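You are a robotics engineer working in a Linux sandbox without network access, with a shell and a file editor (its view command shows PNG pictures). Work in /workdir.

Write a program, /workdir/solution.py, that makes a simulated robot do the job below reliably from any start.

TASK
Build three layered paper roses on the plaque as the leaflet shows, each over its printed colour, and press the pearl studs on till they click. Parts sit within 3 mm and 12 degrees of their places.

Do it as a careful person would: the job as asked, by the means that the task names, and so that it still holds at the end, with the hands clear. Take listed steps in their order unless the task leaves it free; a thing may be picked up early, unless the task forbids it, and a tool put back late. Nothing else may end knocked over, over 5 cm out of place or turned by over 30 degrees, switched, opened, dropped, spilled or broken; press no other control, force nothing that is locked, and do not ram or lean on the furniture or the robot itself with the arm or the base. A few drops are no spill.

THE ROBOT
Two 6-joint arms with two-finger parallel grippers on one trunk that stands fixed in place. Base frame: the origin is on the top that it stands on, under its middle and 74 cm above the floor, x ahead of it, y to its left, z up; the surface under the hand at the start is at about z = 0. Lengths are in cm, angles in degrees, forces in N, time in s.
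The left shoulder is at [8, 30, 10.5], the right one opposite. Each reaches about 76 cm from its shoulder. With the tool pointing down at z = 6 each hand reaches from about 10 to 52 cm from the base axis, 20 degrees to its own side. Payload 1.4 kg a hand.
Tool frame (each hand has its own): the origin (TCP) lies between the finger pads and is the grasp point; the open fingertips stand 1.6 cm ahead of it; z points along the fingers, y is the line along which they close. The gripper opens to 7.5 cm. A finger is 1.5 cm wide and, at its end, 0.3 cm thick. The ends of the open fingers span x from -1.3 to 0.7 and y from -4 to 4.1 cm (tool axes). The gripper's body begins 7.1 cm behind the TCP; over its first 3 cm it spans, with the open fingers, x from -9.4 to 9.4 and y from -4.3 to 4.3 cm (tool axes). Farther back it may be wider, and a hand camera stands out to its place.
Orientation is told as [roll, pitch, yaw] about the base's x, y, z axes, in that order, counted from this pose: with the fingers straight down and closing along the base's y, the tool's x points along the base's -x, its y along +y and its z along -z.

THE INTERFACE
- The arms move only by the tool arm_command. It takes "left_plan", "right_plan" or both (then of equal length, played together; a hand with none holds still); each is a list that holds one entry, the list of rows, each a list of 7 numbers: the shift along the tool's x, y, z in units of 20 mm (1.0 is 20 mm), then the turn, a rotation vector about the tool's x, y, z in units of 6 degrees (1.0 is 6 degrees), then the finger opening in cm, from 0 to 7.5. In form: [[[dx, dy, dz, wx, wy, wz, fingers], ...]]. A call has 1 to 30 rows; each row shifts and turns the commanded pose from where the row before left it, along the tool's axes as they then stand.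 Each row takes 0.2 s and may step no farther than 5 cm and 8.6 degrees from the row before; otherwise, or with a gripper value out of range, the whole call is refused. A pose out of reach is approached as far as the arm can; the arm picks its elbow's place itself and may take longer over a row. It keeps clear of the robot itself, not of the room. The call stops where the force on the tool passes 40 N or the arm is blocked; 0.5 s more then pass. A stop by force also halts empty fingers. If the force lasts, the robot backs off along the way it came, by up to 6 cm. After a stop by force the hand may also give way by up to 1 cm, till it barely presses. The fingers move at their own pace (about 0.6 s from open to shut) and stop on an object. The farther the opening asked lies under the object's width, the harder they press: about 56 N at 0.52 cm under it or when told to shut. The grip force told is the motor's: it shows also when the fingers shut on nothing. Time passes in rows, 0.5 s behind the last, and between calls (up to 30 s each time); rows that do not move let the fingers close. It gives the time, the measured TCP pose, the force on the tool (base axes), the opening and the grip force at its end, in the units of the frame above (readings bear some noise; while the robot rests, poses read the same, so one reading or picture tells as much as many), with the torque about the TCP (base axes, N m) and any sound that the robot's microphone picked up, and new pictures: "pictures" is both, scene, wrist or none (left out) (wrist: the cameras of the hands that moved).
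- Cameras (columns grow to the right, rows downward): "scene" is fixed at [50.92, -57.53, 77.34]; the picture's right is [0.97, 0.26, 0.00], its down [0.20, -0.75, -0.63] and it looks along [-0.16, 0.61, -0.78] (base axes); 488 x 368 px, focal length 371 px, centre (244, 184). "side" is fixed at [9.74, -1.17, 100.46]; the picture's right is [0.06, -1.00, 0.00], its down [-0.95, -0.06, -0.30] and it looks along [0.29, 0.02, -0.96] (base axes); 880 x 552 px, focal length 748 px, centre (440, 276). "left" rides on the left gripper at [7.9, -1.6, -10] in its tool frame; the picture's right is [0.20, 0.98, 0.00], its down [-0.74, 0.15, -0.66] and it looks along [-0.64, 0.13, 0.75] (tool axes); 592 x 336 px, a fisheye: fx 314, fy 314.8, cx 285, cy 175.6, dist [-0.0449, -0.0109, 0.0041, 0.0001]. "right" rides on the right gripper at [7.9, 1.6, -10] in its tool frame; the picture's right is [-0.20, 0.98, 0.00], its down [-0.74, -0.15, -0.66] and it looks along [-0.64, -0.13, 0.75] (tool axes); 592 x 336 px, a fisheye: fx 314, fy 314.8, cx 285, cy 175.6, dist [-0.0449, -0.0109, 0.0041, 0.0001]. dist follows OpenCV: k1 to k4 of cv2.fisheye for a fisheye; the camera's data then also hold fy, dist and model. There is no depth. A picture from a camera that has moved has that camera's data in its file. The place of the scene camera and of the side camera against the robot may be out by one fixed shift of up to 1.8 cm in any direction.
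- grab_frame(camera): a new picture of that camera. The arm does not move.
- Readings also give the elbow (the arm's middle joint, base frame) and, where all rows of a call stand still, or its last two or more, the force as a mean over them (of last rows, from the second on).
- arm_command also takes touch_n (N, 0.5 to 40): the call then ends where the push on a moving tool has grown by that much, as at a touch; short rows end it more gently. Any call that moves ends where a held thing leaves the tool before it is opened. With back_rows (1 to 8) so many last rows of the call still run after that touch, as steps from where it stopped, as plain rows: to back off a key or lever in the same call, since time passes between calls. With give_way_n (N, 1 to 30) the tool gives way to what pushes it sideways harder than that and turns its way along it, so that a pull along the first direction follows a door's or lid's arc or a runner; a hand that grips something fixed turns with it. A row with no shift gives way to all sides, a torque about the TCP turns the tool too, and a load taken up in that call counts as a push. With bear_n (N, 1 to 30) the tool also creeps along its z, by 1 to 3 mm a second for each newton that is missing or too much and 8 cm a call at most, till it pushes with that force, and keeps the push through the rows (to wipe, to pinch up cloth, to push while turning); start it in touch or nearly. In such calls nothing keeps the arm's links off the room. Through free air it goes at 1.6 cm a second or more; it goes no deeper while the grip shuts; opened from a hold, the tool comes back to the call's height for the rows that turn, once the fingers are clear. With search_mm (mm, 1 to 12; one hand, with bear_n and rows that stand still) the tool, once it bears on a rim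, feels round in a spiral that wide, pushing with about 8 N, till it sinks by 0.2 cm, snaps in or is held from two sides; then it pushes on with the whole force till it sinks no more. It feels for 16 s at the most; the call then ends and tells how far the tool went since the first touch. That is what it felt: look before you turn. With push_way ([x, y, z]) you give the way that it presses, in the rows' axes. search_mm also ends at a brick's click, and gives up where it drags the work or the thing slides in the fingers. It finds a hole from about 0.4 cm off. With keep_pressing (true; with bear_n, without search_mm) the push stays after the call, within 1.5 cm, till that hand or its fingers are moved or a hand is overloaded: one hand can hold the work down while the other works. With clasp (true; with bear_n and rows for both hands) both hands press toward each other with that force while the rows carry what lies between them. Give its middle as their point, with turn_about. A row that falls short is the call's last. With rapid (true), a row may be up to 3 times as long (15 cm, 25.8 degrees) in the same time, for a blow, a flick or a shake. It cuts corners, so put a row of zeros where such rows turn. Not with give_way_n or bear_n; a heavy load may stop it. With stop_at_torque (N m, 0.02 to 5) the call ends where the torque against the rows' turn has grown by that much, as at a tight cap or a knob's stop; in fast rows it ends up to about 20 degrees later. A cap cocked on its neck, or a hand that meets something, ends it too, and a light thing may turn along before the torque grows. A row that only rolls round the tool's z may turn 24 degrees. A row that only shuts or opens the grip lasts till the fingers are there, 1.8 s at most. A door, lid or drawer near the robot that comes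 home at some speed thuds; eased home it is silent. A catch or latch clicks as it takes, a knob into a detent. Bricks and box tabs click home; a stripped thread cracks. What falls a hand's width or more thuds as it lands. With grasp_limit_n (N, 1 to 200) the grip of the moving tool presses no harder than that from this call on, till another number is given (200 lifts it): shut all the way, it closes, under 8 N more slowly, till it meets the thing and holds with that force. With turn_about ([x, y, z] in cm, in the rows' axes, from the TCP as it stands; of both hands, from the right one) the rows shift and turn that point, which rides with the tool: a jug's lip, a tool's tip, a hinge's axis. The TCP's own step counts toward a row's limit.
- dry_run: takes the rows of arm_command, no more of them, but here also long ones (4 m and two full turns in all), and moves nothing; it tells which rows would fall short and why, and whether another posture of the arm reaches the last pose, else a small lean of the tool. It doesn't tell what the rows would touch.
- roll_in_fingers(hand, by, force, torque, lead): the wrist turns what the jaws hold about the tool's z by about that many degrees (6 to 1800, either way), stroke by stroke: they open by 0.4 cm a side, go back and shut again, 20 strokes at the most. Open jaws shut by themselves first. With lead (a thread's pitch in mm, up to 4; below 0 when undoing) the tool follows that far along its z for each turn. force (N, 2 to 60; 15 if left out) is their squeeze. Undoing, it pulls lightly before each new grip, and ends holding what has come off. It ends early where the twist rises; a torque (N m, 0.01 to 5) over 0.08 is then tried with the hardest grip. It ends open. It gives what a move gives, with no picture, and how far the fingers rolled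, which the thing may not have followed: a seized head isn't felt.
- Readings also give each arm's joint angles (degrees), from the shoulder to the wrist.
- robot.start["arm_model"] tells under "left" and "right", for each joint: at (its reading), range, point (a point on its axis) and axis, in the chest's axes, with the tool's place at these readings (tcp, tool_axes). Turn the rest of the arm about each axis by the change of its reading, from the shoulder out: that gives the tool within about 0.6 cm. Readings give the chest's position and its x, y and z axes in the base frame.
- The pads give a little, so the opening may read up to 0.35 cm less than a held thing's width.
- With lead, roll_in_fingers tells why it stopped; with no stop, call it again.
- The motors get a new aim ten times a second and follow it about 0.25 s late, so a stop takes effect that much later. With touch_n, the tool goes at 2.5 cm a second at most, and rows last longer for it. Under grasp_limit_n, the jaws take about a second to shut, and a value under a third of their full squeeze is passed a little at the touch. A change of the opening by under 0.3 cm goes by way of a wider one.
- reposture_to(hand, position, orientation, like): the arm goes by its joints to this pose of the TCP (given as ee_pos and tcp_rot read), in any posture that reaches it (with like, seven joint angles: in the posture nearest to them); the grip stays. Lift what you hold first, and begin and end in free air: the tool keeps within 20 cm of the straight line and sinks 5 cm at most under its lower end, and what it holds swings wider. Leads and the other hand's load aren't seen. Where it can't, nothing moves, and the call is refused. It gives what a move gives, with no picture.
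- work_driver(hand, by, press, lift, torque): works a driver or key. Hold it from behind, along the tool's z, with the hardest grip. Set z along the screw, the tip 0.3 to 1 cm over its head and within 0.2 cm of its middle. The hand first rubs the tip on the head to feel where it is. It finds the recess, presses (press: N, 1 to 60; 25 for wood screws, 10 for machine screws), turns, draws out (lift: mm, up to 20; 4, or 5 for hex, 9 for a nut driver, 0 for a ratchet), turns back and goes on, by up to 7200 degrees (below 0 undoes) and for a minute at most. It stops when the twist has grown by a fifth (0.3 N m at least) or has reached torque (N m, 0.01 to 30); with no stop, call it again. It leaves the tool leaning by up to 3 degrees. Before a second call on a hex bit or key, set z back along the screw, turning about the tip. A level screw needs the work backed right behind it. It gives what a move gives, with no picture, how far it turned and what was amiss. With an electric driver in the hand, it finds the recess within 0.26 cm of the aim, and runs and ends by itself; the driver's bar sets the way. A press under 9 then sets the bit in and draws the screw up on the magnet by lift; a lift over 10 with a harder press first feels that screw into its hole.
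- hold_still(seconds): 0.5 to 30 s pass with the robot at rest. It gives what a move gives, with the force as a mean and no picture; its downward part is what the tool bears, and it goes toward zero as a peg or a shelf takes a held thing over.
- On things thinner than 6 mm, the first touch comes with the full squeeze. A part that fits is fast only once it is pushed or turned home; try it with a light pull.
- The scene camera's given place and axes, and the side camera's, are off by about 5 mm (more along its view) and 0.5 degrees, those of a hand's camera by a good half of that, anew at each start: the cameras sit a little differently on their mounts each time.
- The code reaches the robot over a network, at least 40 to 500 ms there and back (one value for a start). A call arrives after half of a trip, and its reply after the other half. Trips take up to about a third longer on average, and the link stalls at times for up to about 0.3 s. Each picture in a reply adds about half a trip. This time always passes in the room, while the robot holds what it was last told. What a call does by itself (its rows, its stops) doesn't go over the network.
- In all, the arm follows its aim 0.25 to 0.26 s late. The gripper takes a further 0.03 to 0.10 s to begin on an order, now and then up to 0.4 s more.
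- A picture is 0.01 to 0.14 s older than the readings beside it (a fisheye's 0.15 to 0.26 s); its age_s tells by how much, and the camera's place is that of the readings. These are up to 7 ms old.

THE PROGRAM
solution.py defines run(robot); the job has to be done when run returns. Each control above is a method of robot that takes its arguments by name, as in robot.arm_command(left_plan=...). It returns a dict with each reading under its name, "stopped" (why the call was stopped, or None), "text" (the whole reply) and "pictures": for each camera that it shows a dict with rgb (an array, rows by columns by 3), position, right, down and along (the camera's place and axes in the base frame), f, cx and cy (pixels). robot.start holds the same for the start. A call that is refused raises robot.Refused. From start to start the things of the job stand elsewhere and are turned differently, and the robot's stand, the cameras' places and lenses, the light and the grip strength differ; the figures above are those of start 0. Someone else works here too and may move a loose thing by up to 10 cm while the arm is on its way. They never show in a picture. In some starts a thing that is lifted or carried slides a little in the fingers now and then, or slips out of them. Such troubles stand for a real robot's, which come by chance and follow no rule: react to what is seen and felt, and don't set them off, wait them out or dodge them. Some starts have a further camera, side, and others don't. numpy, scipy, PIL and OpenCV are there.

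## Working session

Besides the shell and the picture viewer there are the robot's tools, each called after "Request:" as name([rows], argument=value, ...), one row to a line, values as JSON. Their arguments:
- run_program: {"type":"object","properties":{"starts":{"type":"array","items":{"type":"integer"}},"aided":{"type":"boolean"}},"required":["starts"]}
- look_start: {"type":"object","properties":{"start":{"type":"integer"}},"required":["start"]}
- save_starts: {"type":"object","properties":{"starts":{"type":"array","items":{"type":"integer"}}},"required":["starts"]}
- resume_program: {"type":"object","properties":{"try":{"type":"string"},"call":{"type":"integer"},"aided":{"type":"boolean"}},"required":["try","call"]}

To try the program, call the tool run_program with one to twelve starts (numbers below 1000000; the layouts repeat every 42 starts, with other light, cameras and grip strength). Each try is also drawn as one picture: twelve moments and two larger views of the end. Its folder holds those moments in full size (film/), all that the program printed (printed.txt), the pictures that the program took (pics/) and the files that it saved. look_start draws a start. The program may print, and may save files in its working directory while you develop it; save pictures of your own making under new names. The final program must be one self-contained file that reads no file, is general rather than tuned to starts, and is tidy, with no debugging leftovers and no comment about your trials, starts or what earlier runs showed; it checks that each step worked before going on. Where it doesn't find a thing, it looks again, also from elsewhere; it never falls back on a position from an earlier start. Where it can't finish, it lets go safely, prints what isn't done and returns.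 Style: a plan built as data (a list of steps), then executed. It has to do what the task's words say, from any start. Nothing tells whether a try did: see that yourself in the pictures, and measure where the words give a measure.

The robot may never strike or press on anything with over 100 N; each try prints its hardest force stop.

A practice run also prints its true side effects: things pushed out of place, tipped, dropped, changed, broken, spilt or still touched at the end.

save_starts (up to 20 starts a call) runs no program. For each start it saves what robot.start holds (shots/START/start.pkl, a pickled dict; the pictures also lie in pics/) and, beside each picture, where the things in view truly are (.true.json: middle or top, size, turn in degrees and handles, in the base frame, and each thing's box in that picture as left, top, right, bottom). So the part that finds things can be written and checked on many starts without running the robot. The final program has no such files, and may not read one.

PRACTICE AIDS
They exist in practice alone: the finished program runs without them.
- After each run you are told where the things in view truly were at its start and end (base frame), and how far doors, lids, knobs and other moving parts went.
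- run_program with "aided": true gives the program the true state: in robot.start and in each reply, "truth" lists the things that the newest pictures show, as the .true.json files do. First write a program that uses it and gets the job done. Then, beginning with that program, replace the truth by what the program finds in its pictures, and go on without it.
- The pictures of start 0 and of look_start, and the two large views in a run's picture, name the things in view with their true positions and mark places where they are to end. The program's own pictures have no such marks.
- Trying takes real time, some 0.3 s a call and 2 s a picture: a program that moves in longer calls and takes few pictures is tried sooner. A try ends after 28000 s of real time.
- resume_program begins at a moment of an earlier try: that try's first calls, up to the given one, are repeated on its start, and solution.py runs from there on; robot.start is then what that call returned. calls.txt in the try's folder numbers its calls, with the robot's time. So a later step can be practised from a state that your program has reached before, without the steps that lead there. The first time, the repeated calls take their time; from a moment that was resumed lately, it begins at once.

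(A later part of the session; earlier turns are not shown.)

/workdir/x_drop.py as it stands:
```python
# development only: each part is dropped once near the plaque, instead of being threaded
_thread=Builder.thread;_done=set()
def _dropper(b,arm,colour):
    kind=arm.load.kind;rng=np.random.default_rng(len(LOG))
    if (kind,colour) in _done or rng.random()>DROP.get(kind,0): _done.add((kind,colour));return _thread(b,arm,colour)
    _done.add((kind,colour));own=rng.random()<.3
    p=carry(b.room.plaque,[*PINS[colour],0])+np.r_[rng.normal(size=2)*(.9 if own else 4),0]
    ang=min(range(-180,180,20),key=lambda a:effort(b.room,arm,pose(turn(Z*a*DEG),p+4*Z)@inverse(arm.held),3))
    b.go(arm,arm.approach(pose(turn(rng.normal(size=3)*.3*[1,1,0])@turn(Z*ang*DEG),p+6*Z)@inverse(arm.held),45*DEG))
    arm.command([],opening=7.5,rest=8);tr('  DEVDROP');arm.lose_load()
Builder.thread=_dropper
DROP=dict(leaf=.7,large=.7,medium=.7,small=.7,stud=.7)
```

```bash
cd /workdir && cat src/h_grasp.py src/gg_fallen.py
```

```text
# ---------------------------------------------------------------- choosing a grasp

# Where a part is held: the height on it, how far below that the fingertips end, its width there, the opening
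# to come with, the force, and the step between the directions from which it can be held.
# A fallen stud is held like a ball, and an overturned paper part by its hub.
Grip = namedtuple("Grip", "height depth width opening force step")
GRIPS = {"leaf": Grip(0.25, 0.15, 1.5, 2.9, 10, 20), "large": Grip(1.55, 0.65, 5.6, 7.2, 4, 18),
         "medium": Grip(1.45, 0.65, 4.3, 5.9, 4, 18), "small": Grip(1.2, 0.44, 3.1, 4.6, 4, 18),
         "stud": Grip(0.85, 0.08, 1.4, 2.9, 25, 20), "ball": Grip(0.7, 0.25, 1.5, 3, 10, 20),
         "hub": Grip(0.33, 0.15, 1.5, 3.1, 10, 20)}
# The hand's tilts and their cost. Below zero it reaches farther, above zero nearer to the robot.
FINE_TILTS = {0: 0, 10: 0.2, -10: 1, -20: 3}
TILTS = {**FINE_TILTS, 22: 1.5, 32: 2.5, 40: 10, -28: 5, -36: 8, -42: 12}
# A leaf pair's width between fingers that come so many degrees askew of its waist.
LEAF_WIDTHS = {0: 1.5, 20: 2.9, 40: 4.5, 60: 5.9}
DETOUR, SLIDING = 3, 8  # the costs of setting a part down to take it anew, and of sliding it to a better place

# A way to take a part, or with shift to slide it. hold is the tool's pose in the part's frame.
Grasp = namedtuple("Grasp", "cost arm part grip hold joints direct shift", defaults=(False, None))


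def skew(kind, around):
    return abs(wrap(around, 180)) if kind == "leaf" else 0


def grip_for(kind, around):
    width = LEAF_WIDTHS[skew(kind, around)]
    return GRIPS[kind]._replace(width=width, opening=width + 1.5, force=3) if skew(kind, around) else GRIPS[kind]


def hold(kind, tilt, around):
    """The tool's pose in the frame of a part that it holds. A steep hand goes deeper, but not into the floor."""
    grip, steep = GRIPS[kind], tilt not in FINE_TILTS
    turned = turn(Z * around * DEG) @ turn(Y * tilt * DEG) @ TOOL_DOWN
    aside = np.clip(tilt / 60, -0.3, 0.3) * (steep or kind == "stud")
    tool = pose(turned, Z * grip.height) @ pose(at=[aside, 0, grip.depth + 0.2 * steep - FINGERTIP])
    return raised(tool, max(0, -carry(tool, finger_points(0))[:, 2].min()))


def handle(part):
    """The name of the grip that takes a part as it lies, and the pose of the piece that is gripped."""
    if part.fallen and part.kind == "stud":
        return "ball", pose(turn(Z * np.arctan2(part.frame[1, 2], part.frame[0, 2])), part.middle - part.shape.middle)
    if lean(part.frame) > 100 * DEG:
        return "hub", part.frame @ pose(turn(Y * np.pi), Z * (HUB_HEIGHT + 0.08))
    return part.kind, part.frame


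def righting_tilt(held):
    """The hand's tilt that brings a held part nearest to upright."""
    return np.arctan2(held[0, 2], -held[2, 2])


def left_leaning(held):
    """How far a held part still leans when the hand tilts as much as it can to set it down."""
    return lean(pose(turn(Y * np.clip(righting_tilt(held), -46 * DEG, 46 * DEG)) @ TOOL_DOWN) @ held)


def hand_room(room, tool, things):
    """How far the hand's body stays from these points and from what is under it."""
    middles = carry(tool, HAND_BALLS[:, :3])
    ground = np.maximum(room.floor(middles), CLUTTER_HEIGHT * room.cluttered[cells(middles)])
    return (np.c_[norm(middles[:, None] - things, axis=2), middles[:, 2] - ground] - HAND_BALLS[:, 3:]).min()


def finger_room(tool, grip, things, floor):
    """How far the fingers stay from the tops of these points and, roughly, from the floor."""
    fingers = carry(tool, np.concatenate([finger_points(width) for width in np.linspace(grip.width, grip.opening, 3)]))
    apart = fingers[fingers[:, 2] < 6, None] - things[norm(things - tool[:3, 3], axis=1) < 9]
    apart[..., 2] = np.maximum(apart[..., 2], 0)
    return min(norm(apart, axis=2).min(initial=1), fingers[:, 2].min() - floor + 0.85)


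def effort(room, arm, tool, opening, spare=4 * DEG):
    """How awkward a pose is for an arm; infinite where it can't or mustn't take it."""
    joints = arm.solve(raised(tool, 1), spare)
    if joints is None:
        return np.inf
    free = room.clearance(arm, joints, opening) - 0.6
    if free < 0.5:
        return np.inf
    cramped = max(0, -joints[1] / DEG - 10) / 8 + max(0, 44 - joints[2] / DEG) / 5
    return max(0, 3 - free) + cramped + joints[4] ** 2 * 2 + joints[5] ** 2 / 4


def stances(room, arm, kind, frame, fine=False):
    """The effort of each way (tilt, around) in which an arm can hold a part at this pose."""
    ways = itertools.product(FINE_TILTS if fine else TILTS, range(0, 360, GRIPS[kind].step))
    efforts = {(tilt, around): effort(room, arm, frame @ hold(kind, tilt, around), grip_for(kind, around).opening)
               for tilt, around in ways if skew(kind, around) in ([0] if fine else LEAF_WIDTHS)}
    return {way: cost for way, cost in efforts.items() if cost < np.inf}


def grasps(room, arms, part, things, at_pin):
    """All ways to pick a part up, by pin. at_pin holds the arms' stances there; a direct grasp serves there too."""
    things = things[norm(things - part.place, axis=1) < 20]
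    period = 360 // part.shape.lobes if part.shape.lobes else GRIPS[part.kind].step
    found, (name, frame) = {pin: [] for pin in at_pin}, handle(part)
    floor = part.shape.bottom(part.frame) if part.fallen else room.floor(part.place)
    for arm in arms:
        far = norm(part.place[:2] - arm.linkage.base) > 50
        doubtful = part.fallen or part.kind == "stud" and (far or room.from_edges(part.place) < 1.3)
        for (tilt, around), cost in stances(room, arm, name, frame).items():
            grip, tool = grip_for(name, around), frame @ hold(name, tilt, around)
            holding, free = inverse(part.frame) @ tool, finger_room(tool, grip, things, floor)
            if free < 0.12 or hand_room(room, tool, things) < 0.3:
                continue
            cost += 30 * max(0, 0.85 - free) ** 2 + TILTS[tilt] / 2 + skew(name, around) / 12
            cost += 0.6 * max(0, left_leaning(inverse(holding)) / DEG - 12)
            for pin, ways in at_pin.items():
                onward = [(there + TILTS[way[0]], taker is arm and way[0] == tilt and (way[1] - around) % period == 0)
                          for taker in arms for way, there in ways[taker].items()]
                direct = min((there for there, same in onward if same and not doubtful), default=np.inf)
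                anew = DETOUR + min(onward, default=[np.inf])[0]
                if anew < np.inf:
                    joints = arm.solve(raised(tool, 1))
                    found[pin].append(Grasp(cost + min(direct, anew), arm, part, grip, holding, joints, direct <= anew))
    return found


def sliding_ways(room, part, things):
    """The few best shifts that take a part over its floor to more room, without running it into things."""
    def free(shift):
        return nearest.query((outline + shift)[:, :2])[0].min()

    def cost(shift):
        place = part.place + shift
        reach = min(norm(place[:2] - base) for base in room.bases)
        tight = 2 * min(free(shift), 2) + 0.8 * min(room.gaps(place[None])[0], 10)
        return 0.2 * norm(shift) + 0.5 * max(0, reach - 48) - tight

    nearest = KDTree(things[things[:, 2] > part.place[2] - 0.3, :2])
    outline, least = carry(part.frame, part.shape.corners), 0.5
    shifts = [shift for length in (2.5, 5, 7.5) for shift in ring(length, 0, 24)
              if nearest.query(np.linspace(part.place, part.place + shift, 20)[:, :2])[0].min() > 1.1
              and all(free(step) > min(free(0) - 0.15, least) for step in np.linspace(0, shift, 20))]
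    return sorted(shifts, key=cost)[:4]


def slides(room, arms, part, things):
    """Ways to slide a part to more room, with the shut fingertips on its hub."""
    grip, fingers, found = GRIPS[part.kind]._replace(width=0, opening=0), finger_points(0), []
    shifts = sliding_ways(room, part, things) if part.shape.lobes and lean(part.frame) < 50 * DEG else []
    things, hub = things[norm(things - part.place, axis=1) < 25], carry(part.frame, Z * HUB_HEIGHT)
    for angles in itertools.product((0, 20, -20, 35, -35), (0, 20, -20, 38, -38), range(0, 360, 30)):
        turned = pose(Rotation.from_euler("yxz", angles, degrees=True).as_matrix() @ TOOL_DOWN)
        lowest = min(carry(turned, fingers), key=lambda point: point[2])
        tool = pose(turned, hub - Z * lowest[2] - (lowest + carry(turned, TIP)) * [0.5, 0.5, 0])
        for arm in arms:
            first = effort(room, arm, tool, 0)
            for rank, shift in enumerate(shifts if first < np.inf else []):
                end = pose(at=shift) @ tool
                cost = SLIDING + first + effort(room, arm, end, 0) / 2 + norm(angles[:2]) / 25 + rank / 2
                if cost < np.inf and all(min(hand_room(room, at, things), finger_room(at, grip, things, -1)) > 0.5
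                                         for at in (tool, end)):
                    found.append(Grasp(cost, arm, part, grip, inverse(part.frame) @ tool, arm.solve(raised(tool, 1)),
                                       shift=shift))
                    break
    return found


def free_spots(room, parts, arms, goal):
    """Places to set a part down on, those handiest for these arms and the way to the goal first."""
    spots = MAP[::4, ::4].reshape(-1, 3)
    open_ground = ndimage.distance_transform_edt(room.top & ~room.cluttered)[::4, ::4].ravel() * CELL
    free = [open_ground, room.from_edges(spots), outside(room.plaque, PLAQUE_HALF, spots), room.gaps(spots) - 5]
    free += [norm(spots - part.place, axis=1) - part.shape.radius for part in parts]
    free = np.min(free, axis=0)
    cost = np.max([abs(norm(spots[:, :2] - arm.linkage.base, axis=1) - 31) for arm in arms], axis=0)
    cost = np.maximum(cost, 5) - 3 * np.minimum(free, 6) + norm(spots - goal, axis=1) / 12
    return [spots[k] + Z * room.floor(spots[k]) for k in np.argsort(cost) if free[k] > 3.8][:120]


def ways_down(room, arm, spot, things):
    """The cost and the tool's pose for each way in which an arm can rest its load on this spot."""
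    shape, needed, ways = arm.load.shape, righting_tilt(arm.held) / DEG, []
    grip = GRIPS[arm.load.kind]._replace(width=arm.width, opening=WIDE_OPEN if abs(needed) > 85 else arm.width + 1.5)
    for tilt, around in itertools.product({np.clip(needed, -most, most) for most in (22, 34, 42, 48, 54)},
                                          range(0, 360, 20)):
        turned = pose(turn(Z * around * DEG) @ turn(Y * tilt * DEG) @ TOOL_DOWN)
        tool = pose(turned, spot - [*carry(turned @ arm.held, shape.middle)[:2], shape.bottom(turned @ arm.held)])
        cost = effort(room, arm, tool, arm.width) + (min(abs(needed), 48) - abs(tilt)) / 2
        free = cost < np.inf and hand_room(room, tool, things) > 0.5 and finger_room(tool, grip, things, -1) > 0.6
        ways.append((cost if free else np.inf, tool))
    return ways


# ---------------------------------------------------------------- finding parts that have fallen

def outer_edge(shape, seen):
    """Points on the outer edge of a part at each of these poses in the camera frame, and its direction there."""
    if shape.lobes:
        ends = [carry_all(seen, points.reshape(-1, 3)) for points in (shape.rim[:, 1:], shape.rim[:, :-1])]
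        return (ends[0] + ends[1]) / 2, ends[0] - ends[1]
    middle = carry_all(seen, shape.middle[None])
    outward = unit(np.cross(middle, ring(1, 0)))
    return middle + 0.73 * outward, np.cross(middle, outward)


def peaks(image, most=14):
    """The pixels of an image's highest peaks."""
    found = np.argwhere((image == cv2.dilate(image, np.ones((9, 9)))) & (image > 0.25))
    return found[np.argsort(-image[tuple(found.T)])[:most], ::-1]


class Clues:
    """What a view shows of a part, in whatever way it lies: its colour, its edges and its hole.

    may_lie tells for some places whether the part may be there.
    """

    def __init__(self, view, shape, tint, may_lie=lambda places: True):
        self.view, self.shape, self.may_lie = view, shape, may_lie
        blurred = cv2.GaussianBlur(view.rgb, (0, 0), 0.8)
        light = np.log(blurred + 10)
        down, right = np.gradient(light, axis=(0, 1))
        self.edges = np.dstack([(a * b).sum(2) for a, b in ((right, right), (right, 2 * down), (down, down))])
        self.paper = tinted(blurred, tint).astype(np.float32)
        self.pale = (saturation(blurred) < 0.3) * (1 - self.paper)
        around = [np.roll(light, np.round(step[:2]).astype(int), (0, 1)) for step in ring(4.5, 0, 12)]
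        spots = np.sort([norm(light - other, axis=2) for other in around], axis=0)[1]
        on_hub = np.maximum(cv2.blur(self.paper, (11, 11)), cv2.blur(self.pale, (11, 11))) > 0.6
        self.holes = np.tanh(spots / 0.4) * on_hub * view.free * (cv2.blur(self.paper, (41, 41)) > 0.15)

    def guesses(self):
        """Poses that the part may have, the likeliest first."""
        rough = [pose(), *(self.around_holes() if self.shape.lobes else self.balls())]
        return np.array([best_pose([self], rough), *rough])

    def certainty(self):
        return self.support(self.guesses[:1])[0]

    def support(self, frames, blur=0.1):
        """How well the view bears out the part at each of these poses, from 0 to 1."""
        def mean(image, points, hidden):
            pixels = view.lens.pixels(carry_all(seen, points))
            return np.where(view.shows(pixels), view.sample(pixels, image), hidden).mean(1)

        view, shape, seen = self.view, self.shape, inverse(self.view.frame) @ frames
        points, tangents = outer_edge(shape, seen)
        rim = view.lens.pixels(points)
        x, y = np.moveaxis(unit(np.cross(points, tangents)[..., :2]), -1, 0)
        xx, xy, yy = np.moveaxis(view.sample(rim, cv2.GaussianBlur(self.edges, (0, 0), blur)), -1, 0)
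        across = np.maximum(x * x * xx + x * y * xy + y * y * yy, 0)
        strength = np.tanh(np.sqrt(across) / (0.05 if shape.lobes else 0.025)) * (across / (xx + yy + 1e-9)) ** 2
        support = np.where(view.shows(rim), strength, 0.35).mean(1)
        if shape.lobes:
            facing = -(seen[:, :3, 2] * unit(seen[:, :3, 3])).sum(1)
            hub = Z * HUB_HEIGHT * (facing[:, None, None] > 0)
            face = np.where(facing > 0, *(mean(side, hub + ring(0.45, 0, 6), 0.6) for side in (self.paper, self.pale)))
            support = 0.8 * support + 0.2 * np.where(abs(facing) > 0.5, mean(self.holes, hub, 0.6) * face, 0.4)
        return support * mean(self.paper, shape.inside, 0.85) * self.may_lie(frames[:, :3, 3])

    def around_holes(self):
        """The likeliest poses of a paper part for each spot that looks like a hole."""
        turns, found = attitudes(self.shape), []
        for pixel in peaks(self.holes):
            facing = turns[:, :, 2] @ unit(self.view.frame[:3, 3] - self.view.on_level(pixel, 0))
            holes = turns[:, :, 2] * HUB_HEIGHT * (facing[:, None] > 0)
            frames = np.concatenate([poses(turns, self.view.on_level(pixel, height) - holes)[abs(facing) > 0.5]
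                                     for height in np.arange(0, 4.6, 0.9)])
            found += most_unlike(list(frames[np.argsort(-self.support(frames, 0.8))[:25]]), 5)
        return found

    def balls(self):
        """The poses of upright studs where pale, round things are."""
        def studs(pixels):
            return poses([np.eye(3)], self.view.on_level(np.r_[pixels, [(0, 0)]], 1.5) - self.shape.middle)

        roundness, pixels = np.zeros_like(self.paper), np.argwhere((self.paper * self.view.free)[::2, ::2])[:32000] * 2
        roundness[tuple(pixels.T)] = self.support(studs(pixels[:, ::-1]), 0.8)[:-1]
        return studs(peaks(roundness))

    def at_heights(self, frame, heights):
        """A pose slid along the line of sight, so that the part's lowest point is at each of these heights."""
        sight = carry(frame, self.shape.middle) - self.view.frame[:3, 3]
        return poses([np.eye(3)], np.outer(heights - self.shape.bottom(frame), sight / sight[2])) @ frame


def best_pose(clues, frames):
    """Improves rough poses of a part by trial; gives the one that all these clues support best."""
    def support(tried, blur):
        return np.mean([one.support(tried.reshape(-1, 4, 4), blur) for one in clues], 0).reshape(tried.shape[:-2])

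    shape, chance, frames = clues[0].shape, np.random.default_rng(0), np.array(frames)
    frames = frames[np.argsort(-support(frames, 1))[:50]]
    for size in np.geomspace(1, 0.1, 14):
        shifts, turns = chance.normal(size=(2, 80, 3)) * np.linspace(0, size, 80)[:, None]
        turns = Rotation.from_rotvec(0.1 * turns * bool(shape.lobes)).as_matrix()
        tried = frames[:, None] @ poses(turns, 0.15 * shifts + shape.middle - turns @ shape.middle)
        supports = support(tried, size)
        order = np.argsort(-supports.max(1))[:max(4, len(frames) * 2 // 3)]
        frames = tried[order, supports.argmax(1)[order]]
    return frames[0]


def locate(clues, room):
    """A part's pose, and that against the plaque; or None. Only views that show the plaque fit together."""
    joined, heights = [one for one in clues if one.view.plaque is not None], np.arange(0, 4.5, 0.25)
    if len(joined) > 1:
        frames = [one.at_heights(frame, heights) for one in joined for frame in one.guesses]
        frame = best_pose(joined, np.concatenate(frames))
        supports = [one.support(frame[None])[0] for one in joined]
        if np.mean(supports) > 0.52 and max(supports) > max(0.68, max(map(Clues.certainty, clues)) - 0.18):
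            return frame, inverse(room.plaque) @ frame
    best = max(clues, key=Clues.certainty)
    frame = best.at_heights(best.guesses[0], np.zeros(1))[0]
    if best.certainty() < 0.74 or outside(room.plaque, PLAQUE_HALF, frame[:3, 3]) < 0:
        return None
    lowest = min(carry(frame, best.shape.solid), key=lambda point: point[2])
    return best.at_heights(frame, np.minimum([room.floor(lowest)], TRAY_FLOOR))[0], None


def match_place(clues, frame, play):
    """Shifts a pose sideways by up to play to where the clues support it best; gives that support and pose."""
    steps = np.arange(-play, play + 0.01, 0.05)
    frames = poses([np.eye(3)], list(itertools.product(steps, steps, [0]))) @ frame
    supports = clues.support(frames, 0.5)
    return supports.max(), frames[supports.argmax()]


def stud_attitude(clues, stud):
    """How a stud on open ground is turned about its middle, as a step from its upright pose."""
    places = [match_place(one, stud.frame, 1.2) for one in clues]
    misfits = sum(stud_misfits(one.view, carry(frame, stud.shape.middle)) * (support > 0.6)
                  for one, (support, frame) in zip(clues, places))
    upward = STUD_ATTITUDES[:, 2, 2]
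    turned = STUD_ATTITUDES[np.argmin(misfits + (upward < 1) * np.where(upward > 0.3, 1000, 7 * len(clues)))]
    return pose(turned, stud.shape.middle - turned @ stud.shape.middle)
```

```bash
cd /workdir && cat src/*.py devlog.py x_drop.py > solution.py && python -c "import solution" && cat src/g_spot.py src/e_arm.py
```

```text
# ---------------------------------------------------------------- finding loose parts

KINDS = {"green": ["leaf"], "pearl": ["stud"], **{colour: ["large", "medium", "small"] for colour in PINS}}
STUD_ATTITUDES = attitudes(SHAPES["stud"])


class Part:
    """A loose part as it was last seen; worth tells how good that look was.

    A fallen one doesn't stand free and upright. If it was seen with the plaque, by_plaque is its pose against that.
    """

    def __init__(self, kind, tint, frame, worth, fallen=False, by_plaque=None):
        self.kind, self.tint, self.frame, self.worth = kind, tint, frame, worth
        self.fallen, self.by_plaque = fallen, by_plaque
        self.shape, self.spread = SHAPES[kind], np.zeros((6, 6))

    def is_a(self, kind, tint):
        return (self.kind, self.tint) == (kind, tint)

    @property
    def place(self):
        return self.frame[:3, 3]

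    @property
    def middle(self):
        return carry(self.frame, self.shape.middle)

    def refit(self, view, play, reaches=(10, 6, 3, 2)):
        """The part with its pose fitted to this view, having moved by about play; None where it doesn't fit."""
        seen, spread, share = fit_part(view, self.kind, self.tint, inverse(view.frame) @ self.frame,
                                       self.spread + play, reaches)
        fitted = Part(self.kind, self.tint, view.frame @ seen, self.worth)
        fitted.spread = spread
        return fitted if share > 0.5 else None


def silhouette(view, shape, frame):
    pixels = np.clip(view.pixels(carry(frame, shape.corners)), -500, 1000)
    return shape.draw(np.zeros_like(view.free), pixels)


def centroid(mask):
    moments = cv2.moments(mask, True)
    return np.array([moments["m10"], moments["m01"]]) / max(moments["m00"], 1)


def overlay(view, mask, shape, frame):
    """Slides a shape over its floor till it covers the mask; gives how well it does, and its pose."""
    level, goal = carry(frame, Z * shape.height / 2)[2], centroid(mask)
    drawn = silhouette(view, shape, frame) & view.free
    for _ in range(2):
        if drawn.any():
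            frame = pose(at=view.on_level(goal, level) - view.on_level(centroid(drawn), level)) @ frame
            drawn = silhouette(view, shape, frame) & view.free
    return cv2.countNonZero(drawn & mask) / cv2.countNonZero(drawn | mask), frame


def surroundings(view, place, radius):
    """The share of a ring around this place that shows table, tray or plaque."""
    pixels = view.pixels(ring(radius, 0, 36) + place)[None]
    colours = view.sample(pixels)
    ground = is_table(colours) | is_tray(colours)
    if view.plaque is not None:
        ground |= outside(view.plaque, PLAQUE_HALF, view.on_level(pixels, PLAQUE_TOP)) < 1
    return (ground & view.shows(pixels)).sum() / max(view.shows(pixels).sum(), 12)


def recognise(view, room, patch, tint):
    """The part that this patch of one tint shows, or None."""
    middle = view.on_level(patch.mean(0), 1.0)
    distance = norm(middle - view.frame[:3, 3])
    if distance > 58 or view.frame[2, 3] < 0.3 * distance or room.on_robot(middle):
        return None
    mask = np.zeros_like(view.free)
    mask[patch[:, 1], patch[:, 0]] = 1
    floor, fits = room.floor(middle), []
    for kind in KINDS[tint]:
        shape = SHAPES[kind]
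        frames = [pose(turn(Z * angle), [*middle[:2], floor]) for angle in np.arange(0, shape.period, 12 * DEG)]
        if 0.3 < len(patch) / max(cv2.countNonZero(silhouette(view, shape, frames[0])), 1) < 2.2:
            fits += [(*overlay(view, mask, shape, frame), kind) for frame in frames]
    overlap, frame, kind = max(fits, key=lambda fit: fit[0], default=(0, None, None))
    if overlap < (0.4 if tint == "pearl" else 0.55):
        return None
    shown = view.shows(view.pixels(carry(frame, SHAPES[kind].corners))).mean()
    around = surroundings(view, carry(frame, Z * 0.6), SHAPES[kind].radius + 0.9)
    if shown < 0.5 or around < 0.45:
        return None
    part = Part(kind, tint, frame, overlap * shown ** 2 * np.sqrt(around / max(distance, 20)))
    return measure(view, room, part) if distance < 28 else part


def stud_misfits(view, middle):
    """How badly a stud in each of its attitudes fits the outline and the hole that are seen around this middle."""
    def stud_to_ground(colours):
        change = norm(slope(colours / colours.mean(2, keepdims=True).clip(1), 1), axis=2) / 0.012
        return np.hypot(change, slope(colours.mean(2)) / 5)

    shape, sight = SHAPES["stud"], unit(middle - view.frame[:3, 3])
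    outward = unit(np.cross(sight, ring(1, 0, 48) @ view.frame[:3, :3].T))
    sideways = np.c_[outward @ view.frame[:3, :2], np.ones(48)]
    for reach in (4, 2.5):
        pixels = view.pixels(middle + 0.74 * outward)
        scale = view.pixels(middle + 1.74 * outward) - pixels
        shift, found = view.search(pixels, unit(scale), reach, stud_to_ground)
        radii = 0.74 + shift / norm(scale, axis=1)
        beyond = view.sample(view.pixels(middle + (radii[:, None] + 0.3) * outward))
        found &= is_table(beyond) | is_tray(beyond)
        step, _ = robust_fit(lambda x: (radii - 0.74 - sideways @ x)[found], np.zeros(3), 0.05, lambda x: 5 * x)
        middle = middle + view.frame[:3, :2] @ step[:2]
    axes = STUD_ATTITUDES[:, :, 2]
    along = axes @ outward.T
    extent = (np.dstack([np.sqrt(1.001 - along ** 2), along]) @ (shape.edge - shape.middle[1:]).T).max(2)
    outline = (extent[:, None] / np.maximum(outward @ outward.T, 0.01)).min(2)
    misses = (radii - ndimage.gaussian_filter1d(outline, 1, mode="wrap"))[:, found]
    misses -= misses @ sideways[found] @ np.linalg.pinv(sideways[found])
    feet = carry_all(poses(STUD_ATTITUDES, middle - axes * shape.middle[2]), np.r_[[Z * 0], ring(0.38, 0, 8)])
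    grey = view.sample(view.pixels(feet)).mean(2) + 1
    hole = np.clip(1 - grey[:, 0] / grey[:, 1:].min(1), 0, 0.4)
    return np.log1p((misses / 0.025) ** 2).sum(1) + (axes @ sight > 0.6) * (15 - 140 * hole)


def stands_upright(view, part):
    """Whether a part shows its top: a stud by its outline, a paper part by its hub, which is white below."""
    if part.kind == "stud":
        misfits = stud_misfits(view, part.middle)
        return misfits[0] < misfits[STUD_ATTITUDES[:, 2, 2] < 0.4].min() + 12
    hub = view.pixels(carry(part.frame, ring(0.33, HUB_HEIGHT)))[None]
    return (view.shows(hub) & (saturation(view.sample(hub)) < 0.18)).mean() < 0.4


def measure(view, room, part):
    """The part's exact pose from a close view; None unless it stands upright on its floor or leans a little."""
    floor, on_edge = room.floor(part.place), room.from_edges(part.place) < part.shape.radius + 0.8
    height = 0.08 + 0.01 * max(0, norm(part.place[:2] - view.arm.linkage.base) - 42)
    tilt = {"stud": 0.01, "leaf": 0.08 if on_edge else 0.015}.get(part.kind, 0.15 if on_edge else 0.04)
    part.frame = levelled(part.frame, floor)
    fitted = part.refit(view, scatter([0.5, 0.5, height], tilt, 0.3 if part.shape.lobes else 0.001), (8, 6, 4, 3, 2))
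    if fitted and lean(fitted.frame) > 3.5 * DEG:
        part.frame = pose(fitted.frame, [*fitted.place[:2], floor + HUB_RADIUS * lean(fitted.frame)])
        fitted = part.refit(view, scatter([0.5, 0.5, height], tilt, 0.1))
    return fitted if fitted and stands_upright(view, fitted) else None


def without_roses(view, built, tint):
    """A copy of a view in which what belongs on the plaque and has this tint is hidden."""
    view = copy.copy(view)
    if view.plaque is not None:
        hidden = np.zeros_like(view.free)
        for colour, kinds in built.items():
            if colour == tint:
                hidden |= silhouette(view, PRINT, view.plaque @ seat("leaf", colour))
            for kind in kinds:
                if tint_of(kind, colour) == tint:
                    hidden |= silhouette(view, SHAPES[kind], view.plaque @ seat(kind, colour))
        view.free = view.free & 1 - cv2.dilate(hidden, np.ones((9, 9)))
        if tint == "pearl":
            box = np.r_[rectangle(PLAQUE_HALF, 0), rectangle(PLAQUE_HALF, -PLAQUE_TOP)]
            view.hide(carry(inverse(view.frame) @ view.plaque, box))
    return view


def spot_parts(view, room, built):
    """All loose parts in this view."""
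    views = {tint: without_roses(view, built, tint) for tint in KINDS}
    parts = [recognise(views[tint], room, patch, tint) for tint in KINDS for patch in patches(views[tint], tint)]
    return [part for part in parts if part]


def plainly_in(view, part):
    """Whether this view has to show the part, if it is still there."""
    near = norm(part.place - view.frame[:3, 3]) < min(36, 1.5 * view.frame[2, 3])
    return near and view.shows(view.pixels(carry(part.frame, part.shape.corners))).all()


def merge(known, found):
    """The known parts and those just found; of two sightings of the same part, the better one."""
    for part in found:
        same = [old for old in known if old.tint == part.tint
                and norm(old.place - part.place) < max(old.shape.radius, part.shape.radius, 2)]
        if all(part.worth > 0.9 * old.worth for old in same):
            known = [old for old in known if old not in same] + [part]
    return known


# ---------------------------------------------------------------- moving an arm

# How far each joint's command must lead before the joint slides, backward and forward.
FRICTION_LAG = np.array([[0.5, 1.5, 1.1, 1.35, 1.2, 0.9], [0.5, 1.4, 0.75, 1.35, 1.2, 0.9]]) * DEG
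GIVE = 0.12  # the share of a command that a joint follows before it slides
ROW_STEP = np.radians([8, 4, 4, 7, 8, 8])  # faster, the arm swings on after a move
WIDE_OPEN = 7.5

# Axes and the joints that serve them in fine moves. The swing is left out, since it has play.
SIDEWAYS, UPRIGHT, ANY_WAY = ([0, 1], [3, 4]), ([2], [1]), ([0, 1, 2], [1, 3, 4])

# How an arm differs from its readings, as usual value and spread: the shift and turn of its base,
# those of its hand, six joint offsets, the sag of shoulder, elbow and wrist, and two wrist scale errors.
USUAL_ERROR, ERROR_SPREAD = np.concatenate([
    [(0, 1.0), (0, 0.5), (0, 0.3)], np.radians([(0, 0.15), (-1, 0.3), (0, 0.1)]),
    [(0, 0.1), (0, 0.1), (-0.1, 0.2)], np.radians([(0, 0.4), (0, 0.4), (0, 0.4)]),
    np.radians([(0, 0.7), (0, 0.7), (0, 0.6), (0, 2.5), (0, 2), (0, 2)]),
    np.radians([(0.3, 0.3), (0.2, 0.3), (0.4, 0.4), (0, 3), (0, 0.5)])]).T


def joint_errors(joints, error):
    sag = error[18:21] * np.sin(np.cumsum(joints[1:4]))
    return error[12:18] + [0, sag[0], sag[1], sag[2] + error[21] * (joints[3] - 1.2) ** 2 / 2, error[22] * joints[4], 0]


class Trouble(Exception):
    """A step didn't come off."""


class PlaqueMoved(Trouble):
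    """The plaque isn't where it was last seen."""


class Dropped(Trouble):
    """A part has fallen near a place."""

    def __init__(self, text, place):
        super().__init__(text)
        self.place = place * [1, 1, 0]


class Hopeless(Exception):
    """Trying a step again is of no use."""


class Arm:
    """Drives one arm by its joints and knows how its readings differ from the truth."""

    def __init__(self, robot, name):
        self.robot, self.name, self.partner = robot, name, None
        self.linkage = Linkage(robot.start["arm_model"][name], Z * 10.5)
        self.error = USUAL_ERROR
        self.lag, self.bias = FRICTION_LAG.copy(), 0
        self.balance = np.ones(3, np.float32)
        self.sounds, self.load, self.held = "", None, None
        self.note(robot.start)
        self.aim, self.first_joints, self.opening = self.joints, self.joints, WIDE_OPEN
        self.mount = inverse(self.read) @ camera_pose(robot.start["pictures"][name])

    def note(self, reply):
        self.reply = reply
        self.sounds += str(reply.get("heard", ""))
        turned = Rotation.from_euler("xyz", reply[f"{self.name}_tcp_rot"], degrees=True).as_matrix()
        self.read = pose(turned @ TOOL_DOWN, reply[f"{self.name}_ee_pos"])
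        self.joints = self.linkage.solve(self.read)
        if self.joints is None:
            self.joints = self.linkage.from_reading(reply[f"{self.name}_joint angles"])
        self.width = reply[f"{self.name}_grip_width"]

    def tool_at(self, joints, error=None):
        """The tool's true pose at these joint readings."""
        error = self.error if error is None else error
        return nudged(self.footing(error) @ self.linkage.tool(joints + joint_errors(joints, error)), error[6:12])

    def eye_at(self, joints):
        return carry(self.tool_at(joints), self.mount[:3, 3])

    def footing(self, error):
        base = pose(at=[*self.linkage.base, 0])
        return nudged(base, error[:6]) @ inverse(base)

    @property
    def tool(self):
        return self.tool_at(self.joints)

    def load_points(self):
        """Points on the held part, in the tool frame."""
        return carry(self.held, self.load.shape.corners) if self.load else np.zeros((0, 3))

    def solve(self, tool, room=3 * DEG):
        """The joint readings that truly put the tool there, or None."""
        hand = nudged(np.eye(4), self.error[6:12])
        true = self.linkage.solve(inverse(self.footing(self.error)) @ tool @ inverse(hand))
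        plain = self.linkage.solve(tool)
        if true is None or plain is None:
            return None
        joints = true - joint_errors(true - joint_errors(true, self.error), self.error)
        return joints if min(self.linkage.room(joints), self.linkage.room(plain) - DEG) > room else None

    def approach(self, tool, most=18 * DEG):
        """Joints that put the fingertips there, with the hand leaning out no more than spares the elbow; or None."""
        tip = carry(tool, TIP)
        axis = np.cross(unit(np.r_[tip[:2] - self.linkage.base, 0]), Z)
        joints = None
        for angle in np.arange(0, most, DEG):
            nearly, joints = joints, self.solve(pose(turn(axis * angle), tip) @ pose(at=-tip) @ tool)
            if joints is not None and (nearly is not None or joints[2] > 28 * DEG):
                break
        return joints

    def snap(self):
        """A raw picture, with the readings that belong to it."""
        view = View(self.robot.grab_frame(camera=self.name)["pictures"][self.name])
        view.arm, view.joints, view.width, view.partner_joints = self, self.joints, self.width, self.partner.joints
        return view

    def develop(self, view):
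        """Gives a raw picture its true place and colours, and hides the robot in it."""
        view.frame = self.tool_at(view.joints) @ self.mount
        view.rgb *= self.balance
        view.hide_fingers(self.mount, view.width)
        view.hide_arm(self.linkage.base, self.linkage.chain(view.joints)[0][:2])
        places, _, tool = self.partner.linkage.chain(view.partner_joints)
        view.hide_arm(self.partner.linkage.base, [*places, carry(tool, -3 * Z)])
        return view

    def look(self):
        return self.develop(self.snap())

    def rows(self, path):
        """The rows of a plan that leads the command along this path of joints."""
        tools = [self.linkage.tool(joints) for joints in path]
        steps = [offset(*pair) / np.repeat([2, 6 * DEG], 3) for pair in zip(tools, tools[1:])]
        return np.c_[np.reshape(steps, (-1, 6)), np.full(len(steps), self.opening)]

    def can_follow(self, goals):
        if any(goal is None for goal in goals):
            return False
        path = [self.aim, *np.concatenate([np.linspace(*pair, 6)[1:] for pair in zip([self.aim] + goals, goals)])]
        try:
            return "fall short" not in self.robot.dry_run(**{f"{self.name}_plan": [self.rows(path).tolist()]})["text"]
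        except self.robot.Refused:
            return False

    def command(self, aims, opening=None, rest=2, **options):
        """Leads the joints' command through these aims and lets it rest for some rows; tells if it got there."""
        self.opening = self.opening if opening is None else min(opening, WIDE_OPEN)
        rows = []
        for aim in aims:
            aim = np.clip(aim, self.linkage.limits[0] + 0.5 * DEG, self.linkage.limits[1] - 0.5 * DEG)
            count, excess = (abs(aim - self.aim) / ROW_STEP).max() / 2 + 0.01, 2
            while excess > 1:
                count = int(np.ceil(count * excess))
                leg = self.rows(np.linspace(self.aim, aim, count + 1))
                excess = max(norm(leg[:, :3], axis=1).max() / 2, norm(leg[:, 3:6], axis=1).max() / 1.33)
            rows += leg.tolist()
            self.aim = aim
        rows += [[0.0] * 6 + [float(self.opening)]] * rest
        for first in range(0, len(rows), 30):
            self.note(self.robot.arm_command(**{f"{self.name}_plan": [rows[first:first + 30]]}, **options))
            stopped = self.reply["stopped"]
            if stopped or "out of reach" in self.reply["text"]:
                self.take_stock()
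                if stopped and "left the tool" in stopped:
                    self.lose_load()
                if stopped:
                    raise Trouble(f"the {self.name} arm {stopped}")
                return False
        return True

    def lose_load(self):
        self.load = None
        raise Dropped("it slipped out of the fingers", carry(self.tool, TIP))

    def relax(self):
        """Takes back the command's lead, so that no joint creeps on or pushes."""
        slack = self.joints + self.bias
        self.command([slack + 0.2 * np.clip(self.aim - slack, -self.lag[0], self.lag[1])])

    def take_stock(self):
        """Sets the commanded pose to where the hand is."""
        self.aim, self.bias = self.joints, 0
        at, turned, like = (list(self.reply[f"{self.name}_{key}"]) for key in ("ee_pos", "tcp_rot", "joint angles"))
        try:
            self.note(self.robot.reposture_to(hand=self.name, position=at, orientation=turned, like=like))
        except self.robot.Refused:
            pass

    def lead(self, aim, joints, goal):
        """The command that takes joints to the goal in spite of their friction."""
        way = np.sign(goal - joints)
        slack = np.where(way > 0, self.lag[1], self.lag[0]) - way * (aim - self.bias - joints)
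        distance = abs(goal - joints)
        return aim + way * np.clip(distance + slack, 0.7 * distance, distance / GIVE)

    def move(self, *goals, loaded=False, **options):
        """Takes the joints through these goals; tells if they got there. loaded: the hand bears on something."""
        if any(goal is None for goal in goals):
            raise Trouble(f"the {self.name} arm doesn't reach there")
        aims, aim, before, joints = [], self.aim, self.joints, self.joints
        for goal in goals:
            aim, before, joints = self.lead(aim, joints, goal), joints, goal
            aims += [aim - 0.9 * (goal - before), aim] if abs(goal - before).max() > DEG else [aim]
        arrived = self.command(aims, **options)
        if arrived and not loaded:
            self.learn(self.joints - before, np.sign(joints - before))
        return arrived

    def learn(self, moved, way):
        """Learns the joints' lag from a move. What friction can't explain is a bias of the command in this posture."""
        index = (way > 0).astype(int), np.arange(6)
        excess = way * (self.aim - self.bias - self.joints) - self.lag[index]
        friction = np.clip(excess, -0.5 * DEG, 0.5 * DEG)
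        self.lag[index] += 0.3 * friction * (way * moved > 0.6 * DEG) * (self.joints[2] > 40 * DEG)
        self.lag = np.clip(self.lag, 0.4 * FRICTION_LAG, 1.6 * FRICTION_LAG)
        self.bias = self.bias + 0.7 * way * (excess - friction) * (way * moved > 1.5 * DEG)

    def jacobian(self, point):
        """The shift of this point of the tool, and the tool's turn, for each joint's turn."""
        jacobian = self.linkage.jacobian(self.joints + joint_errors(self.joints, self.error))
        jacobian[:3] += np.cross(jacobian[3:].T, self.tool[:3, :3] @ point).T
        return jacobian

    def settle(self, tool, across, upright, point, tries):
        """Creeps, with the least motion, till a point of the tool is within these distances of its place."""
        weights = np.array([1, 1, 0.6, 1.2, 1.2, 1.2])
        for attempt in range(tries + 1):
            miss = np.r_[carry(tool, point) - carry(self.tool, point), turn_vector(tool @ inverse(self.tool))]
            there = norm(miss[:2]) < across and abs(miss[2]) < upright
            if there or attempt == tries:
                return there
            system = np.r_[self.jacobian(point) * weights[:, None], 4 * np.eye(6)]
            self.move(self.joints + np.linalg.lstsq(system, np.r_[miss * weights, np.zeros(6)], rcond=None)[0])

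    def creep(self, point, goal, means, within, tries=8, under=0):
        """Brings a point of the tool to its goal, or up to so far under it, along some axes and by as many joints."""
        axes, joints = means
        for attempt in range(tries + 1):
            miss = goal - carry(self.tool, point)
            miss = (miss - Z * np.clip(miss[2], 0, under))[axes]
            if norm(miss) < within or attempt == tries:
                return norm(miss) < within
            step = np.zeros(6)
            step[joints] = np.linalg.solve(self.jacobian(point)[np.ix_(axes, joints)], miss)
            self.move(self.joints + step)
```

Request:
run_program(starts=[30], aided=true)

```text
start 30: the program did not end by itself; ended at 39131 s after 20537 calls; force stops 0; side effects: none; picture: runs/033_start30/film.png
truly, at the start (base frame, cm): rose plaque middle [35.2, 3.5, 2.0], turned -180.0 degrees; paper leaf pair middle [48.1, 15.7, 0.4], turned 127.0 degrees; large pink petal layer middle [22.5, 27.0, 1.3], turned -51.0 degrees; medium pink petal layer middle [16.3, -2.1, 0.8], turned -9.0 degrees; small pink petal layer middle [40.5, -37.3, 0.6], turned -72.0 degrees; paper leaf pair middle [40.8, 27.3, 0.8], turned 164.0 degrees; large yellow petal layer middle [57.1, 34.4, 0.8], turned 11.0 degrees; medium yellow petal layer middle [36.8, -26.6, 1.2], turned -11.0 degrees; small yellow petal layer middle [25.3, -9.0, 0.7], turned 9.0 degrees; paper leaf pair middle [30.7, 15.9, 0.4], turned -141.0 degrees; large purple petal layer middle [24.7, 40.7, 1.3], turned 38.0 degrees; medium purple petal layer middle [14.2, -15.2, 0.8], turned -154.0 degrees; small purple petal layer middle [33.9, -6.5, 0.6], turned -13.0 degrees; pearl stud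 middle [53.5, -26.7, 0.8], turned 36.0 degrees; pearl stud middle [29.8, -23.0, 1.1], turned 8.0 degrees; pearl stud middle [64.4, -23.8, 0.7], turned 26.0 degrees
truly, at the end (base frame, cm): rose plaque middle [35.2, 3.5, 2.0], turned -180.0 degrees; paper leaf pair middle [43.0, 3.9, 2.0], turned -125.0 degrees; large pink petal layer middle [43.0, 4.0, 2.9], turned -72.0 degrees; medium pink petal layer middle [16.3, -2.1, 0.8], turned -9.0 degrees; small pink petal layer middle [40.5, -37.3, 0.6], turned -72.0 degrees; paper leaf pair middle [35.3, 1.7, 2.1], turned -168.0 degrees; large yellow petal layer middle [36.2, 1.8, 4.1], turned -82.0 degrees; medium yellow petal layer middle [36.8, -26.6, 1.2], turned -11.0 degrees; small yellow petal layer middle [25.3, -9.0, 0.7], turned 9.0 degrees; paper leaf pair middle [27.5, 3.8, 2.0], turned -53.0 degrees; large purple petal layer middle [24.6, 40.8, 1.3], turned 38.0 degrees; medium purple petal layer middle [14.2, -15.2, 0.8], turned -154.0 degrees; small purple petal layer middle [33.9, -6.5, 0.6], turned -13.0 degrees; pearl stud middle [53.5, -26.7, 0.8], turned 36.0 degrees; pearl stud middle [29.8, -23.0, 1.1], turned 8.0 degrees; pearl stud middle [64.4, -23.8, 0.7], turned 26.0 degrees
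pink leaf: it slipped out of the fingers; trying again
yellow leaf: it isn't under the hand; trying again
yellow leaf: it slipped out of the fingers; trying again
purple leaf: it slipped out of the fingers; trying again
pink large: it slipped out of the fingers; trying again
yellow large: it slipped out of the fingers; trying again
yellow large: no hand gets to it; trying again
yellow large: no hand gets to it; trying again
yellow large: no hand gets to it; trying again
yellow large: no hand gets to it; trying again
yellow large: no hand gets to it; trying again
yellow large: no hand gets to it; trying again
yellow large: no hand gets to it; trying again
yellow large: no hand gets to it; trying again
yellow large: no hand gets to it; trying again
```

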